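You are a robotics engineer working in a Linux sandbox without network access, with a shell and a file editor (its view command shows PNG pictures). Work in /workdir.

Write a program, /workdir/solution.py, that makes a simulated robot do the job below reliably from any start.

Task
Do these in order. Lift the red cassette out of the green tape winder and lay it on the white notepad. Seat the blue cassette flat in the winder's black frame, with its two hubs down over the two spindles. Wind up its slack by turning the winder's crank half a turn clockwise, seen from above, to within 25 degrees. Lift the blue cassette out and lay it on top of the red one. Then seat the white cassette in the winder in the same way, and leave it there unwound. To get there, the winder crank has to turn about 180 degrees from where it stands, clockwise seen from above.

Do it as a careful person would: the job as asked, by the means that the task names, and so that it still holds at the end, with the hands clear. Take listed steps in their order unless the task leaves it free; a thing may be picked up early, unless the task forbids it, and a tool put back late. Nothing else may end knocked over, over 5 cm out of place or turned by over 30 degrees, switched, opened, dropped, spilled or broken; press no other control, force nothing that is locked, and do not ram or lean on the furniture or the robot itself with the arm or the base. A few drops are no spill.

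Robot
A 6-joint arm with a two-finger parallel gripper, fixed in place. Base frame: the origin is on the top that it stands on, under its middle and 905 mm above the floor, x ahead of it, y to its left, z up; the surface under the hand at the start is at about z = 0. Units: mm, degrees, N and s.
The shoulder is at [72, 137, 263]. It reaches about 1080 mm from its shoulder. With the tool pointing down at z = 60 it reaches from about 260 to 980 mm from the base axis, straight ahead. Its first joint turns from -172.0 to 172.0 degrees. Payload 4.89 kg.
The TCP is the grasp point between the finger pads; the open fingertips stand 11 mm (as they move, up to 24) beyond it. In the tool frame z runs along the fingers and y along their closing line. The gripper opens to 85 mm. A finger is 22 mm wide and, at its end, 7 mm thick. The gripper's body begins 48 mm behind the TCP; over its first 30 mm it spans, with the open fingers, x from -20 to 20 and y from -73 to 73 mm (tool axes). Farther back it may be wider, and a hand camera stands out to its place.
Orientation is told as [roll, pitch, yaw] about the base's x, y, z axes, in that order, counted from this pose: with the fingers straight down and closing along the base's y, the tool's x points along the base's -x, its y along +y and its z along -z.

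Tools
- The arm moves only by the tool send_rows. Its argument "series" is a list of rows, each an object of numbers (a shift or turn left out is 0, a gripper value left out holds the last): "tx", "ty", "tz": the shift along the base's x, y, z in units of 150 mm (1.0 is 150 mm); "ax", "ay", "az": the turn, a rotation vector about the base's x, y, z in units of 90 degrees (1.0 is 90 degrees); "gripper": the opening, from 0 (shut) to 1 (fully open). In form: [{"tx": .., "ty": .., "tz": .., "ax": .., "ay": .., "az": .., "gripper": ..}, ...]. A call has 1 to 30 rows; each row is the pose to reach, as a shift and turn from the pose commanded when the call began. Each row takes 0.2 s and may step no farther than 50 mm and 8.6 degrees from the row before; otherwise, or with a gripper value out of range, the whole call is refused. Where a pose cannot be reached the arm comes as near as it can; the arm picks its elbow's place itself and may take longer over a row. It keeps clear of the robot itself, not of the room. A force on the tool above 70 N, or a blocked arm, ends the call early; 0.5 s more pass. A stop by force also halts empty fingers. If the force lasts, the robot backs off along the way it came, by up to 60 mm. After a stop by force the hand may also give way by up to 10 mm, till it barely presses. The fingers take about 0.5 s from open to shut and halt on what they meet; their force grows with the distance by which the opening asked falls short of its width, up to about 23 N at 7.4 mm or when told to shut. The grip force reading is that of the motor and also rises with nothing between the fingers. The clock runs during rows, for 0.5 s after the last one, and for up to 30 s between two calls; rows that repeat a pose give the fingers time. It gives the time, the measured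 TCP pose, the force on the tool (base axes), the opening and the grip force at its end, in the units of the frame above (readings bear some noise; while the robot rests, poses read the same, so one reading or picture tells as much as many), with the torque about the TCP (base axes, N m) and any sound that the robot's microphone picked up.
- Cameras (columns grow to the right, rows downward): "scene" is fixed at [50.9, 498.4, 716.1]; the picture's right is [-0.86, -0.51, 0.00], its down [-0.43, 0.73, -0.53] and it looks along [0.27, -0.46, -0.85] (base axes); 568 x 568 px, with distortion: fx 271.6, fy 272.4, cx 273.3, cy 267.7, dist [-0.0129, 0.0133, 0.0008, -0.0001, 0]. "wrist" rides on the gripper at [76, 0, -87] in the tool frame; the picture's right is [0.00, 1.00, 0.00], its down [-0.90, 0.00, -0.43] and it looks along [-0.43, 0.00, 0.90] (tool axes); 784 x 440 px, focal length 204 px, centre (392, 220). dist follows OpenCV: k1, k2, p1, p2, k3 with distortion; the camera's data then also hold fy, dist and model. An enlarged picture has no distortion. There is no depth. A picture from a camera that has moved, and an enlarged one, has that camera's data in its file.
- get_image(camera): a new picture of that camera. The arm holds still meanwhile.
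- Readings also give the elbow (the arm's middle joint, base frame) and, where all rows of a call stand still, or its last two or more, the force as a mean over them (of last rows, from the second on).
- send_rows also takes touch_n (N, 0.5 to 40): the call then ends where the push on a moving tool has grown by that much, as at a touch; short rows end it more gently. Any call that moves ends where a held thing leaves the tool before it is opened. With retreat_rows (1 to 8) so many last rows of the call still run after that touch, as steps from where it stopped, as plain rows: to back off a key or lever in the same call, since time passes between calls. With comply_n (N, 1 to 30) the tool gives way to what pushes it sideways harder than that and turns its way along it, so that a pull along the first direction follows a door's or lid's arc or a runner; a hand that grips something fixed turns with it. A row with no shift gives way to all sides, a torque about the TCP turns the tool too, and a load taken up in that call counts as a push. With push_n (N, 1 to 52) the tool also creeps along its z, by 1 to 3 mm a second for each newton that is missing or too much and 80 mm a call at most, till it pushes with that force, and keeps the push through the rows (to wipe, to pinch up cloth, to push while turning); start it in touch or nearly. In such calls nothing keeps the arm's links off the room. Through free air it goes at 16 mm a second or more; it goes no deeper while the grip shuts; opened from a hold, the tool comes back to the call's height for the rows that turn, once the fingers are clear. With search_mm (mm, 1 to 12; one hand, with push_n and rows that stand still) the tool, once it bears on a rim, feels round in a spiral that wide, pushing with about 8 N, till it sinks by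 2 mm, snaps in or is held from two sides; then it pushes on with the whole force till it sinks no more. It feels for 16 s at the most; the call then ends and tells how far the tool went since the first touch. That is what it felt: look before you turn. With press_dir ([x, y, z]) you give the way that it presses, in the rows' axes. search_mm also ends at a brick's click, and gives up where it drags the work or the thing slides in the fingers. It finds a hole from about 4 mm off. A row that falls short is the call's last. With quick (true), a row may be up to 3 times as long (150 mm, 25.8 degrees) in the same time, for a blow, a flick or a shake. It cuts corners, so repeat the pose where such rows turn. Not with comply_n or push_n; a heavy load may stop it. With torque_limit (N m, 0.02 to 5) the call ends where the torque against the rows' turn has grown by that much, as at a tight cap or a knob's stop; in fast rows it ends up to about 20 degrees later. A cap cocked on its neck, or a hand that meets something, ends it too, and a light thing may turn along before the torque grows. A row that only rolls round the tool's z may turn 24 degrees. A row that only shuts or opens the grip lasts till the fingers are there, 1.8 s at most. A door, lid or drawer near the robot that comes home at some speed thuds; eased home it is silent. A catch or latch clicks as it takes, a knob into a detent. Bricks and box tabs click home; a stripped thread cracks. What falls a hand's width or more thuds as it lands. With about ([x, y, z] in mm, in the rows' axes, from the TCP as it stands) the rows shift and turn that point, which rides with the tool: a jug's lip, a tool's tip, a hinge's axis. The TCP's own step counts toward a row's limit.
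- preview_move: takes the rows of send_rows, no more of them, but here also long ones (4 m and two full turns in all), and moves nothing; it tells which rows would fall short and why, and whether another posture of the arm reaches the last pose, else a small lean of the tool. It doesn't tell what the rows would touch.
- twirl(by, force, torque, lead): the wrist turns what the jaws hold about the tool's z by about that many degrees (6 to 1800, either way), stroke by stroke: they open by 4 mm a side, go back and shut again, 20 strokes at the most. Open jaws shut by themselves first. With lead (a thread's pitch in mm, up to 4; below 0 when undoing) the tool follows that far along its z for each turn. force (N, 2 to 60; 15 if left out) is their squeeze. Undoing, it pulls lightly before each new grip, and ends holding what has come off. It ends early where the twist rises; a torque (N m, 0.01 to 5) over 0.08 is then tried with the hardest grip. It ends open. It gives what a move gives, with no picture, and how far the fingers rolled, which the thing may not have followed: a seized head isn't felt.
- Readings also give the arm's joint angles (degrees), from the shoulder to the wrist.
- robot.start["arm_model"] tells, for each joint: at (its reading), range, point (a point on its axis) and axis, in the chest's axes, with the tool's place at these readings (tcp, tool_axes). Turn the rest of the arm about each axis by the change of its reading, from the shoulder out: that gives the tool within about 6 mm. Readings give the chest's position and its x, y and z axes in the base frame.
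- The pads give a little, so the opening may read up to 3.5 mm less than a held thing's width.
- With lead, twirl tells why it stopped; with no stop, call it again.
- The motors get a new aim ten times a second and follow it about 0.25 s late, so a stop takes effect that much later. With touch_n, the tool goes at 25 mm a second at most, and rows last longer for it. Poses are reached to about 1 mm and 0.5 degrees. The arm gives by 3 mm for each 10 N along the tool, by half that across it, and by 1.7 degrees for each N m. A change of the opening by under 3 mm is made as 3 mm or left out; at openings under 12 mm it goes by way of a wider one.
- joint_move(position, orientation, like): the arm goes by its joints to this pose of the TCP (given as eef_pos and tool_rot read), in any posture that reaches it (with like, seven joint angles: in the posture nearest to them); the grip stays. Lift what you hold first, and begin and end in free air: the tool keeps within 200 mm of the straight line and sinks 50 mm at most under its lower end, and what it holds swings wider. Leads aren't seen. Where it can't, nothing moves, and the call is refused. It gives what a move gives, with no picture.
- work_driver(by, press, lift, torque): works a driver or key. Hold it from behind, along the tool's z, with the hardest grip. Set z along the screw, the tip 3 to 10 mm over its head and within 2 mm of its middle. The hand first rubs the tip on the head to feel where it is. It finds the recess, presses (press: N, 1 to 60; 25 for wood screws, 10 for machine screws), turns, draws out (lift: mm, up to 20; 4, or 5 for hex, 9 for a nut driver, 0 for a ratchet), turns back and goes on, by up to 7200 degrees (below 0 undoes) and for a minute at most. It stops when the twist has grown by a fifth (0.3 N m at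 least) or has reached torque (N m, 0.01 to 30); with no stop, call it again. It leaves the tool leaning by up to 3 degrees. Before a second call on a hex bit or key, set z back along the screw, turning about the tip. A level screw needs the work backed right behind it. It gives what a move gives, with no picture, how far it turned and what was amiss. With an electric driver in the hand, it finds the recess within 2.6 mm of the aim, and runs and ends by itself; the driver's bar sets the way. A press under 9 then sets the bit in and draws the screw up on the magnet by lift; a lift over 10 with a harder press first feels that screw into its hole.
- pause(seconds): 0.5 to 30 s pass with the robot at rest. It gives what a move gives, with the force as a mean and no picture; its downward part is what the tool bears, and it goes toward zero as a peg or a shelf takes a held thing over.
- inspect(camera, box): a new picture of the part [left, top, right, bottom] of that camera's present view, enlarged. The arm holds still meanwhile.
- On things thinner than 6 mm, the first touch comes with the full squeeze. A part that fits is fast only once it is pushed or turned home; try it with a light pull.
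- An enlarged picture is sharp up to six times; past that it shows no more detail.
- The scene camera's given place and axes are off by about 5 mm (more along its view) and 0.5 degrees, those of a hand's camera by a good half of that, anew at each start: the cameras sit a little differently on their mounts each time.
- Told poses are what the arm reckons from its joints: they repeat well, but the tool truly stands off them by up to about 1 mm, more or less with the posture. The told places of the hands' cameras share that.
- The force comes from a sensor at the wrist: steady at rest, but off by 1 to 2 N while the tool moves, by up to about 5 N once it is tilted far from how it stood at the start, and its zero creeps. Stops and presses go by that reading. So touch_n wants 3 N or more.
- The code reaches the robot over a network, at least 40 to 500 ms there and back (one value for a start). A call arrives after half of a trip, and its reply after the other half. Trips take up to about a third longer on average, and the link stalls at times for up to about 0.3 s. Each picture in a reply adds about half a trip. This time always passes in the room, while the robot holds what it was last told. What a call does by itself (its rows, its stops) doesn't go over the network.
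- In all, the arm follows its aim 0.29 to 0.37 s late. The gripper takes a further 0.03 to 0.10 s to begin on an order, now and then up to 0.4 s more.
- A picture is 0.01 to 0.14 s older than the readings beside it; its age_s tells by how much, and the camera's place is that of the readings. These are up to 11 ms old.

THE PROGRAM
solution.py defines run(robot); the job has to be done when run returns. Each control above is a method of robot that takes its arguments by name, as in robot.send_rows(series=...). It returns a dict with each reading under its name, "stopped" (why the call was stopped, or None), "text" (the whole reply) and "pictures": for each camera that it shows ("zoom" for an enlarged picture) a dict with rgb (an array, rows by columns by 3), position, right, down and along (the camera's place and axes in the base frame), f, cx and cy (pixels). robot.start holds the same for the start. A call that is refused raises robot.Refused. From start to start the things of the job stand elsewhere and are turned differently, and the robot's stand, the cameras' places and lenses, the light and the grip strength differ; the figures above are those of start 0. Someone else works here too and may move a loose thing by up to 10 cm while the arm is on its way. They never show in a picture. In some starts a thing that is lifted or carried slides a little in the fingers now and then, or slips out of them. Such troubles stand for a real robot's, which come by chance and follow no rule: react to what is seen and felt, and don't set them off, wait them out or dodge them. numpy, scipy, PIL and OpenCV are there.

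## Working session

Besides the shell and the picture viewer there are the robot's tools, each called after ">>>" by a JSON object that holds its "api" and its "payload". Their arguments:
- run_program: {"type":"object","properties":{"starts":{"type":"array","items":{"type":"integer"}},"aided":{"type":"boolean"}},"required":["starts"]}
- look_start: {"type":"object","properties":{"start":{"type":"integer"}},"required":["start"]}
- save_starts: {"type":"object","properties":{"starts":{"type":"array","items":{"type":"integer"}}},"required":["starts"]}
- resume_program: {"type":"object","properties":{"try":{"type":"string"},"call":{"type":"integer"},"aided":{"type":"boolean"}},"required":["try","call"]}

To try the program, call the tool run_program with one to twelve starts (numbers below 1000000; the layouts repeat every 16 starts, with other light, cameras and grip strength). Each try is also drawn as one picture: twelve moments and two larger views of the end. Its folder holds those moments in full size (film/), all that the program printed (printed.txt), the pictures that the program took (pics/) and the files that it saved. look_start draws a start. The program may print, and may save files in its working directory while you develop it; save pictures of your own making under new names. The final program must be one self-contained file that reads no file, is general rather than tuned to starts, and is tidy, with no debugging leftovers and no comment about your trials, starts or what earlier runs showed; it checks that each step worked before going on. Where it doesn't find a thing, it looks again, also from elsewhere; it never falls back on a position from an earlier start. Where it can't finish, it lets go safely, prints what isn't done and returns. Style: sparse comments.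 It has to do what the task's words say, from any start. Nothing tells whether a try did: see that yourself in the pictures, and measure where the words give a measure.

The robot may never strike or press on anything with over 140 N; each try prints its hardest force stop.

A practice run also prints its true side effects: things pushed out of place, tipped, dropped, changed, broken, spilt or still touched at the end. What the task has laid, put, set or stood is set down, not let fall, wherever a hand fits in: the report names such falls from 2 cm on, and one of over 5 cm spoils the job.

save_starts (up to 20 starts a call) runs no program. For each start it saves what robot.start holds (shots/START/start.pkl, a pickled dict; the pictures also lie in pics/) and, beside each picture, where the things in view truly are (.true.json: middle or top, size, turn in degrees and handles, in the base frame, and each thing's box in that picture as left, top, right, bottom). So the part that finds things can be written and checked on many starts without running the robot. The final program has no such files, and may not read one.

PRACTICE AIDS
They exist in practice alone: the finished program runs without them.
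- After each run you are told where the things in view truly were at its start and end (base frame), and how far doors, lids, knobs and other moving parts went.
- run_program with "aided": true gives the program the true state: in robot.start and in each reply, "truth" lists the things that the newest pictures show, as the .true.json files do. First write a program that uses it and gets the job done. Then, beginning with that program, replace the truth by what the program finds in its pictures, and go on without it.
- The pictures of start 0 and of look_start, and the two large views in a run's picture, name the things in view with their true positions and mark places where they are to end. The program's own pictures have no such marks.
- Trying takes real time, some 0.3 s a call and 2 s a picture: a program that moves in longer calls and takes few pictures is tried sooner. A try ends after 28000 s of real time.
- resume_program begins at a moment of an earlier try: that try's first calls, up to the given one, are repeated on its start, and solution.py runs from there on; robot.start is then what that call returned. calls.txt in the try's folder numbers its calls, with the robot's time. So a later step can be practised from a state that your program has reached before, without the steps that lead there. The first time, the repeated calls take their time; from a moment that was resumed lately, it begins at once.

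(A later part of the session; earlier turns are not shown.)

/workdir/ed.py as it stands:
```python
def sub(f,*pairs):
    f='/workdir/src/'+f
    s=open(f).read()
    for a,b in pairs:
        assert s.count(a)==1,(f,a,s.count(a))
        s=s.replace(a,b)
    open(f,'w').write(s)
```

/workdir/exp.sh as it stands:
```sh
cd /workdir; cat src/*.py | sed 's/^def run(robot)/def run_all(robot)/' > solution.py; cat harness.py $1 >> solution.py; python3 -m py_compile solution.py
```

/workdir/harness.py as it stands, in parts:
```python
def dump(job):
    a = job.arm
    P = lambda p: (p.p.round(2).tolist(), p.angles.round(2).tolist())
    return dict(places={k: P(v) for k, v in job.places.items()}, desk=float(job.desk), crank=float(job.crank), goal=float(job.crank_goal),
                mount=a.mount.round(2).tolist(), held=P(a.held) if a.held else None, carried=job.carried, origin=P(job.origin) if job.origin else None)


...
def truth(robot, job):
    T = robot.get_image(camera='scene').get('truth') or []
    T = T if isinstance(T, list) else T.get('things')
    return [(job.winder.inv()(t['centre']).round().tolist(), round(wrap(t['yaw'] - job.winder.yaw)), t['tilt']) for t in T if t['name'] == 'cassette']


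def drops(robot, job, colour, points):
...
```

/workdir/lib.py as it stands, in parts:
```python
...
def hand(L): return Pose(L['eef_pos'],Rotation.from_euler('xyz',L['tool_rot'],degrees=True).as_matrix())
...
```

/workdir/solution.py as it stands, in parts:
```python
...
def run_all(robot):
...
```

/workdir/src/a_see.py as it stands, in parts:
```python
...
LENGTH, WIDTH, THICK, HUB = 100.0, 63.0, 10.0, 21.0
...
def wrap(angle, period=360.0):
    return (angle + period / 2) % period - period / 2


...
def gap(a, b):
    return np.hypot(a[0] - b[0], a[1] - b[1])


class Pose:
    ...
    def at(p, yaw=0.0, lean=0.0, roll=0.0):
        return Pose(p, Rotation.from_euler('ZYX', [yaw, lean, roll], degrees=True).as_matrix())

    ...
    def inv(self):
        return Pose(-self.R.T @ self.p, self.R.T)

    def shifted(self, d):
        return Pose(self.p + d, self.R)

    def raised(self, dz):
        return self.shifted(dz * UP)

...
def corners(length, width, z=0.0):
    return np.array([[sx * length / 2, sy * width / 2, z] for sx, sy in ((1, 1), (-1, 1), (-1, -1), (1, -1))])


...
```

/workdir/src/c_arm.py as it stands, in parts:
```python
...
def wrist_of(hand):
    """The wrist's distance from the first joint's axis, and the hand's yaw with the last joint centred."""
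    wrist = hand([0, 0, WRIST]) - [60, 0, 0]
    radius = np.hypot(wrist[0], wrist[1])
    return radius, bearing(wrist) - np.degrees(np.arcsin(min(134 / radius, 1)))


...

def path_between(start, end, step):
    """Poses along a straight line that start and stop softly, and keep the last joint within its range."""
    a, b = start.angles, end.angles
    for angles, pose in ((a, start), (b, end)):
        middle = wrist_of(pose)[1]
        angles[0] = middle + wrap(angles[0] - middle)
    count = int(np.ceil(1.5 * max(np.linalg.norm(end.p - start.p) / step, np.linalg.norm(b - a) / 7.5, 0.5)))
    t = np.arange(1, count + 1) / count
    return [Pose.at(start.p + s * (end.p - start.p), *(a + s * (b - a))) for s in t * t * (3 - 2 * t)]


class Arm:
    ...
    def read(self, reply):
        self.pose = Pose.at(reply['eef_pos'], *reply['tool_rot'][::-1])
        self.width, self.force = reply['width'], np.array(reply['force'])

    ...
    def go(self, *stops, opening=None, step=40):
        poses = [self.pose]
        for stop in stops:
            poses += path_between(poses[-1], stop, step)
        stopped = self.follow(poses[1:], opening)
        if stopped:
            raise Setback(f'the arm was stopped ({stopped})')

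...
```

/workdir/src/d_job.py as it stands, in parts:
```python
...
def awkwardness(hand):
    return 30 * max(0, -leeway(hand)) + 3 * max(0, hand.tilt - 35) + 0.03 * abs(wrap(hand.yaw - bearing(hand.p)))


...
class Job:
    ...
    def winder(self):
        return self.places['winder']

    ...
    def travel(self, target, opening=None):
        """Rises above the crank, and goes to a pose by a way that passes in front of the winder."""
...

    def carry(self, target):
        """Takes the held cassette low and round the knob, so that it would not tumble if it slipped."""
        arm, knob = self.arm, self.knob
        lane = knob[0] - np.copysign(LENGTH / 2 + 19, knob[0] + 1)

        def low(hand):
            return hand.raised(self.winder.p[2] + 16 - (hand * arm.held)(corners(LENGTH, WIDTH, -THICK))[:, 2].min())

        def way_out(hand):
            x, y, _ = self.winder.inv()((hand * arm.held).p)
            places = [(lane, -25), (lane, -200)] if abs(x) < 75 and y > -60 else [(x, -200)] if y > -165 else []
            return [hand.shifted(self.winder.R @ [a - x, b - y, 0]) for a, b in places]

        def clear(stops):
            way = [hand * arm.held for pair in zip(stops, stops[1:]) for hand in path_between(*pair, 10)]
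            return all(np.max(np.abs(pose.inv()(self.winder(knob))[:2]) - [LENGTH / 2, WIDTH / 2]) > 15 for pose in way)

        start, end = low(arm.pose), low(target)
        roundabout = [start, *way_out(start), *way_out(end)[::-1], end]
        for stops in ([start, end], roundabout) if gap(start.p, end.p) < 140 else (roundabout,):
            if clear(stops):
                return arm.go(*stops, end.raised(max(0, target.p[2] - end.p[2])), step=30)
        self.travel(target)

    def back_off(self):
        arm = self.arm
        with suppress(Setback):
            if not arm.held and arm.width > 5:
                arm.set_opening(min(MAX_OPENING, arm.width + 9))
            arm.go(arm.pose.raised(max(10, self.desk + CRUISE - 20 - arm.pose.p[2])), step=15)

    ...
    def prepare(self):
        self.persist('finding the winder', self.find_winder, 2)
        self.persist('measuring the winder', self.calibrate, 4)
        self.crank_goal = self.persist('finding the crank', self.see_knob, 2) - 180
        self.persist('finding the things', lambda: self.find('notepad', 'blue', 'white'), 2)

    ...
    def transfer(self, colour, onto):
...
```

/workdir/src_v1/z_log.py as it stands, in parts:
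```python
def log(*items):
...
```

```bash
cd /workdir; python3 - <<'E'
import re
f='/workdir/src/d_job.py'
s=open(f).read()
a=s.index("    def carry(self, target):"); b=s.index("    def back_off(self):")
s=s[:a]+'''    def carry(self, target):
        """Takes the held cassette low, round the knob and end first over the winder's edge, so that it
        would not tumble if it slipped."""
        arm, grip, knob = self.arm, self.arm.held.inv(), self.knob
        lane = knob[0] - np.copysign(WIDTH / 2 + 29, knob[0] + 1)

        def low(hand):
            return hand.raised(self.winder.p[2] + 16 - (hand * arm.held)(corners(LENGTH, WIDTH, -THICK))[:, 2].min())

        def way_out(hand, other):
            x, y, _ = self.winder.inv()((hand * arm.held).p)
            if abs(x) > 75 or y < -60:
                return [hand.shifted(self.winder.R @ [0, -210 - y, 0])] if y > -175 else []
            ways = [[low(self.winder * Pose.at([lane, y, 0], yaw) * grip) for y in (-20, -210)] for yaw in (90, -90)]
            return min(ways, key=lambda way: swing(hand, way[0]) + swing(way[1], other) + awkwardness(way[1]))

        def clear(stops):
            way = [hand * arm.held for pair in zip(stops, stops[1:]) for hand in path_between(*pair, 10)]
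            room = np.abs([pose.inv()(self.winder(knob))[:2] for pose in way]) - [LENGTH / 2, WIDTH / 2 + 6]
            return room.max(1).min() > 12

        start, end = low(arm.pose), low(target)
        out, back = way_out(start, end), way_out(end, start)[::-1]
        for via in ([], back[-1:], out + back) if gap(start.p, end.p) < 140 else (out + back,):
            if clear([start, *via, end]):
                return arm.go(start, *via, end, end.raised(max(0, target.p[2] - end.p[2])), step=30)
        self.travel(target)

'''+s[b:]
open(f,'w').write(s)
from ed import sub
sub('c_arm.py',('''def path_between(start, end, step):
    """Poses along a straight line that start and stop softly, and keep the last joint within its range."""
    a, b = start.angles, end.angles
    for angles, pose in ((a, start), (b, end)):
        middle = wrist_of(pose)[1]
        angles[0] = middle + wrap(angles[0] - middle)
''','''def angles_of(hand):
    """Yaw, lean and roll, with the yaw counted so that it runs on through the last joint's range."""
    middle = wrist_of(hand)[1]
    return np.r_[middle + wrap(hand.yaw - middle), hand.angles[1:]]


def swing(start, end):
    return np.linalg.norm(angles_of(end) - angles_of(start))


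def path_between(start, end, step):
    """Poses along a straight line that start and stop softly, and keep the last joint within its range."""
    a, b = angles_of(start), angles_of(end)
'''))
E
cat > e5.py <<'E'


def run(robot):
    job = Job(robot); arm = job.arm
    job.prepare()
    job.transfer('red', 'notepad')
    log('STATE', str(dump(job)))
    try:
        drops(robot, job, 'blue', [(-32, -90, 90), (-32, -135, 90), (-32, -143, 90), (-32, -150, 90), (-32, -160, 90), (-32, -170, 90), (-32, -180, 90), (-32, -190, 90)])
    except Stuck as s: print('STUCK', s)
E
sh exp.sh e5.py
```

```text
(no output)
```

>>> {"api": "run_program", "payload": {"starts": [0], "aided": true}}

```text
start 0: the program ran to its end; ended at 392 s after 189 calls; force stops 0; side effects: none; picture: runs/024_start0/film.png
truly, at the start (base frame, mm): cassette middle [520.0, -200.0, 45.0], turned 180.0 degrees; notepad middle [335.0, 51.0, 8.0], turned -21.0 degrees; cassette middle [555.0, 32.0, 5.0], turned 39.0 degrees; winder tape well top [520.0, -200.0, 40.0], turned 180.0 degrees; winder crank middle [515.0, -110.0, 47.0], turned to 0.0 degrees (shut 0.0, open 360.0); cassette middle [748.0, 73.0, 5.0], turned 109.0 degrees; tape winder middle [520.0, -150.0, 24.0], turned 180.0 degrees
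truly, at the end (base frame, mm): cassette middle [336.0, 51.0, 21.0], turned 159.0 degrees; notepad middle [335.0, 51.0, 8.0], turned -21.0 degrees; cassette middle [520.0, -199.0, 45.0], turned -180.0 degrees; winder tape well top [520.0, -200.0, 40.0], turned -180.0 degrees; winder crank middle [515.0, -110.0, 47.0], turned to -0.0 degrees (shut 0.0, open 360.0); cassette middle [748.0, 73.0, 5.0], turned 109.0 degrees; tape winder middle [520.0, -150.0, 24.0], turned -180.0 degrees; furry microphone cover middle [580.0, -349.0, 21.0]; mixer phones knob middle [538.0, -430.0, 182.0], turned to 67.5 degrees (shut 0.0, open 270.0); mixer bass knob middle [574.0, -430.0, 182.0], turned to 135.0 degrees (shut 0.0, open 270.0); mixer looper knob middle [610.0, -430.0, 182.0], turned to 0.0 degrees (shut 0.0, open 270.0); red patch lead middle [694.0, -341.0, 2.0]; desk mixer middle [585.0, -470.0, 130.0], turned -180.0 degrees; wooden block middle [400.0, -470.0, 34.0], turned 180.0 degrees; computer keyboard middle [215.0, -200.0, 13.0], turned 180.0 degrees; portable drive middle [665.0, -470.0, 7.0], turned -175.0 degrees
truly, parts that move: winder crank turns from 0 (shut) to 360 (open) degrees: 0 at the start, 0 to 0 on the way, -0 at the end; mixer mute switch turns from 0 (shut) to 48 (open) degrees: -0 at the start, -0 to -0 on the way, -0 at the end; mixer echo knob turns from 0 (shut) to 270 (open) degrees: 0 at the start, 0 to 0 on the way, 0 at the end; mixer phones knob turns from 0 (shut) to 270 (open) degrees: 67.5 at the start, 67.5 to 67.5 on the way, 67.5 at the end; mixer treble knob turns from 0 (shut) to 270 (open) degrees: 135 at the start, 135 to 135 on the way, 135 at the end; mixer bass knob turns from 0 (shut) to 270 (open) degrees: 135 at the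 start, 135 to 135 on the way, 135 at the end; mixer looper knob turns from 0 (shut) to 270 (open) degrees: 0 at the start, 0 to 0 on the way, 0 at the end; mixer master knob turns from 0 (shut) to 270 (open) degrees: 0 at the start, 0 to 0 on the way, 0 at the end
DROP (-32, -90, 90) clock 134.0 [([-37.0, -90.0, 12.0], 92, 0)]
DROP (-32, -135, 90) clock 167.4 [([-38.0, -203.0, -35.0], 85, 0)]
DROP (-32, -143, 90) clock 193.6 [([-35.0, -184.0, -14.0], 90, 26)]
DROP (-32, -150, 90) clock 228.0 [([-33.0, -181.0, -13.0], 90, 27)]
DROP (-32, -160, 90) clock 263.2 [([-43.0, -182.0, -13.0], 90, 27)]
DROP (-32, -170, 90) clock 294.1 [([-30.0, -187.0, -15.0], 90, 25)]
DROP (-32, -180, 90) clock 323.3 [([-32.0, -201.0, -35.0], 88, 0)]
DROP (-32, -190, 90) clock 349.9 [([-31.0, -202.0, -35.0], 90, 0)]
```

```bash
cd /workdir; grep -v STATE runs/024_start0/log.txt | sed -n '25,400p' | grep -v "^rows\|^open" | cut -c1-150 | head -120
```

```text
sight notepad 1.84 [334.8 51.1 15.6][158.9 0.0 0.0]
grip [0.0 0.0 15.9][180.0 15.0 0.0] -36.84
sight red 1.67 [519.7 -200.4 49.6][179.9 0.0 0.0]
grip [0.0 0.0 15.9][180.0 15.0 0.0] -36.84
squeeze 62.70 [-0.7 0.9 3.1] 22.40 None
held 1 s1.00 v0.94 [519.4 -201.3 62.5][179.9 -0.1 0.2] [3.9 -0.8 -16.4][179.9 14.8 0.5]
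held 1 s1.00 v0.93 [452.7 11.3 66.2][161.4 0.2 0.2] [4.0 -0.5 -16.5][179.9 15.0 0.3]
sight notepad 1.72 [334.7 50.7 15.6][158.9 0.0 0.0]
held 1 s1.00 v0.93 [335.3 51.0 39.3][159.2 -0.3 0.6] [3.9 -0.4 -16.2][179.9 15.0 0.3]
held 1 s1.00 v0.93 [335.3 50.6 25.8][159.2 0.2 0.3] [4.1 -0.6 -16.3][179.8 15.3 0.4]
resting [-0.5 -0.2 0.2][0.3 0.2 -0.2]
sight red 1.92 [335.4 50.9 25.6][159.2 0.0 0.0]
pad s1.00 v0.89 [334.6 50.7 15.1][158.8 0.2 -0.0]
lies red [-0.6 -0.5 0.0][0.3 0.0 0.0]
grip [0.0 0.0 14.9][0.0 15.0 0.0] -42.06
sight blue 1.88 [554.4 31.6 9.6][39.4 0.0 0.0]
grip [0.0 0.0 14.9][0.0 15.0 0.0] -42.06
squeeze 62.70 [-0.1 -0.5 0.0] 22.50 None
held 1 s1.00 v1.00 [554.7 31.3 24.2][39.4 -0.1 1.1] [3.9 -0.5 -14.5][0.0 -15.1 0.9]
DROP (-32, -90, 90) 134.00 [([-37.0, -90.0, 12.0], 92, 0)]
sight blue 1.83 [555.4 -110.3 56.0][-88.0 -0.4 2.2]
sight blue 1.83 [555.4 -110.3 56.5][-88.1 -0.3 0.6]
grip [0.0 0.0 14.9][180.0 15.0 0.0] -42.19
sight blue 1.82 [555.1 -110.3 56.4][-88.1 0.2 -0.3]
grip [0.0 0.0 14.9][180.0 15.0 0.0] -42.18
squeeze 62.70 [-0.6 -0.4 1.5] 22.80 None
held 1 s0.99 v0.93 [555.2 -110.1 71.0][-88.1 0.3 -0.0] [3.9 -0.0 -14.9][-180.0 15.1 0.1]
DROP (-32, -135, 90) 167.40 [([-38.0, -203.0, -35.0], 85, 0)]
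sight blue 1.61 [556.0 2.6 9.6][-95.6 0.0 0.0]
sight blue 1.83 [555.8 2.7 9.6][-95.5 0.0 0.0]
grip [0.0 0.0 14.9][180.0 15.0 0.0] -43.32
sight blue 1.87 [555.5 2.9 9.6][-95.5 0.0 0.0]
grip [0.0 0.0 14.9][180.0 15.0 0.0] -43.32
squeeze 62.70 [-0.4 -1.2 -0.5] 22.50 None
held 1 s0.99 v0.93 [556.2 3.1 24.4][-95.5 0.1 -0.2] [3.9 -0.5 -14.4][179.9 15.0 -0.1]
DROP (-32, -143, 90) 193.60 [([-35.0, -184.0, -14.0], 90, 26)]
sight blue 1.49 [552.8 -15.8 33.0][-90.0 -26.6 -0.5]
sight blue 1.72 [553.1 -14.4 30.4][-89.9 -26.0 -0.3]
grip [0.0 0.0 14.9][180.0 -15.0 0.0] -39.92
sight blue 1.59 [552.9 -14.6 30.5][-89.9 -26.0 -0.5]
grip [0.0 0.0 14.9][180.0 -15.0 0.0] -39.92
squeeze 62.70 [-0.3 -0.2 2.9] 22.60 None
held 1 s0.96 v0.93 [553.5 -14.8 44.4][-90.4 -25.2 -0.2] [-3.7 -0.4 -14.8][179.9 -14.4 0.3]
DROP (-32, -150, 90) 228.00 [([-33.0, -181.0, -13.0], 90, 27)]
sight blue 1.54 [551.6 -17.5 31.0][-90.0 -27.4 0.5]
sight blue 1.72 [551.6 -17.2 31.1][-89.7 -27.0 -0.1]
grip [0.0 0.0 14.9][180.0 -15.0 0.0] -39.89
sight blue 1.59 [551.5 -16.9 31.2][-89.8 -26.9 -0.7]
grip [0.0 0.0 14.9][180.0 -15.0 0.0] -39.91
squeeze 62.70 [-0.5 -0.4 0.7] 22.20 None
held 1 s1.00 v0.94 [551.6 -17.0 45.6][-90.0 -26.7 -0.8] [-3.8 -0.5 -15.1][180.0 -14.9 0.1]
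DROP (-32, -160, 90) 263.20 [([-43.0, -182.0, -13.0], 90, 27)]
sight blue 1.59 [561.2 -15.2 29.1][-89.7 -26.2 1.0]
sight blue 1.74 [561.1 -16.0 30.5][-89.7 -26.4 -0.2]
grip [0.0 0.0 14.9][180.0 -15.0 0.0] -39.90
sight blue 1.60 [560.9 -15.7 30.9][-89.9 -26.5 -0.6]
grip [0.0 0.0 14.9][180.0 -15.0 0.0] -39.91
squeeze 62.70 [-0.5 -0.2 0.6] 22.20 None
held 1 s0.98 v0.93 [561.0 -15.2 45.0][-90.3 -26.3 -0.3] [-3.4 -0.1 -14.9][179.8 -14.8 0.2]
DROP (-32, -170, 90) 294.10 [([-30.0, -187.0, -15.0], 90, 25)]
sight blue 1.58 [548.2 -10.6 28.6][-89.9 -25.2 0.9]
sight blue 1.73 [548.1 -11.1 29.6][-89.7 -24.9 0.0]
grip [0.0 0.0 14.9][180.0 -15.0 0.0] -39.92
sight blue 1.61 [547.7 -11.0 29.7][-89.8 -25.0 -0.3]
grip [0.0 0.0 14.9][180.0 -15.0 0.0] -39.93
squeeze 62.70 [0.1 0.0 1.1] 22.70 None
held 1 s0.97 v0.93 [548.2 -10.5 44.0][-89.8 -24.9 0.2] [-3.5 -0.2 -14.7][179.9 -14.9 0.4]
DROP (-32, -180, 90) 323.30 [([-32.0, -201.0, -35.0], 88, 0)]
sight blue 1.56 [550.1 0.5 9.6][-91.8 0.0 0.0]
sight blue 1.76 [550.1 0.7 9.6][-91.7 0.0 0.0]
grip [0.0 0.0 14.9][180.0 15.0 0.0] -43.07
sight blue 1.86 [549.9 0.3 9.6][-91.8 0.0 0.0]
grip [0.0 0.0 14.9][180.0 15.0 0.0] -43.08
squeeze 62.70 [-0.5 0.2 0.5] 22.50 None
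held 1 s0.99 v0.93 [550.1 0.4 23.9][-91.4 0.5 -0.2] [4.1 -0.4 -14.5][179.9 15.3 -0.0]
DROP (-32, -190, 90) 349.90 [([-31.0, -202.0, -35.0], 90, 0)]
sight blue 1.64 [548.8 2.2 9.6][-90.2 0.0 0.0]
sight blue 1.86 [549.1 1.9 9.6][-90.0 0.0 0.0]
grip [0.0 0.0 14.9][180.0 15.0 0.0] -42.98
sight blue 1.87 [549.1 1.9 9.6][-90.1 0.0 0.0]
grip [0.0 0.0 14.9][180.0 15.0 0.0] -42.98
squeeze 63.10 [-0.7 -0.6 1.1] 22.30 None
held 1 s0.99 v0.94 [549.1 2.0 24.7][-90.1 0.6 -0.6] [4.0 -0.4 -14.2][-179.7 15.2 -0.4]
held 1 s1.00 v0.94 [519.6 -200.6 98.0][179.5 0.1 -0.4] [4.3 -0.8 -14.3][-179.8 15.3 -0.2]
winder s0.70 v0.38 [519.9 -199.9 39.2][179.9 0.0 -0.1] [-0.5 -0.3 -0.4][-0.1 0.0 -0.1]
held 1 s1.00 v0.94 [519.7 -200.1 62.8][-180.0 -0.4 -0.3] [4.2 -0.7 -13.9][-179.8 15.4 -0.2]
held 1 s1.00 v0.94 [519.8 -199.9 51.7][-180.0 -0.0 -0.5] [4.5 -0.5 -14.1][-179.8 15.4 -0.2]
resting [-0.4 -0.3 2.1][0.1 -0.0 -0.2]
sight blue 1.69 [519.8 -199.7 49.6][180.0 0.0 0.0]
lies blue [-0.4 -0.5 0.0][-0.0 0.0 0.0]
```

```bash
cd /workdir; cat > e6.py <<'E'


class Slippery:
    def __init__(self, robot, rate):
        self.robot, self.rate, self.job = robot, rate, None
        self.rng = np.random.default_rng(int(abs(robot.start['eef_pos'][0]) * 10) + SEED)
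    def __getattr__(self, k): return getattr(self.robot, k)
    def send_rows(self, series, **o):
        job = self.job
        if job and job.arm.held and 'tx' in series[0]:
            hits = np.nonzero(self.rng.random(len(series)) < self.rate * (0.3 if o else 1))[0]
            if len(hits):
                k = int(hits[0]); rows = [dict(r) for r in series[:k + 3]]
                for r in rows[k:]: r['gripper'] = 69 / 85
                self.robot.send_rows(series=rows, **o)
                reply = dict(self.robot.pause(seconds=0.5))
                T = truth(self.robot, job)
                print('DROP', job.carried, 'clock', reply['clock'], T); log('DROP', job.carried, reply['clock'], str(T)); log('STATE', str(dump(job)))
                reply['width'] = 57.9
                return reply
        return self.robot.send_rows(series=series, **o)

SEED = 1
def run(robot):
    r = Slippery(robot, 0.02)
    global Job
    J = Job
    def make(robot):
        r.job = J(robot); return r.job
    Job = make
    run_all(r)
E
sh exp.sh e6.py
```

```text
(no output)
```

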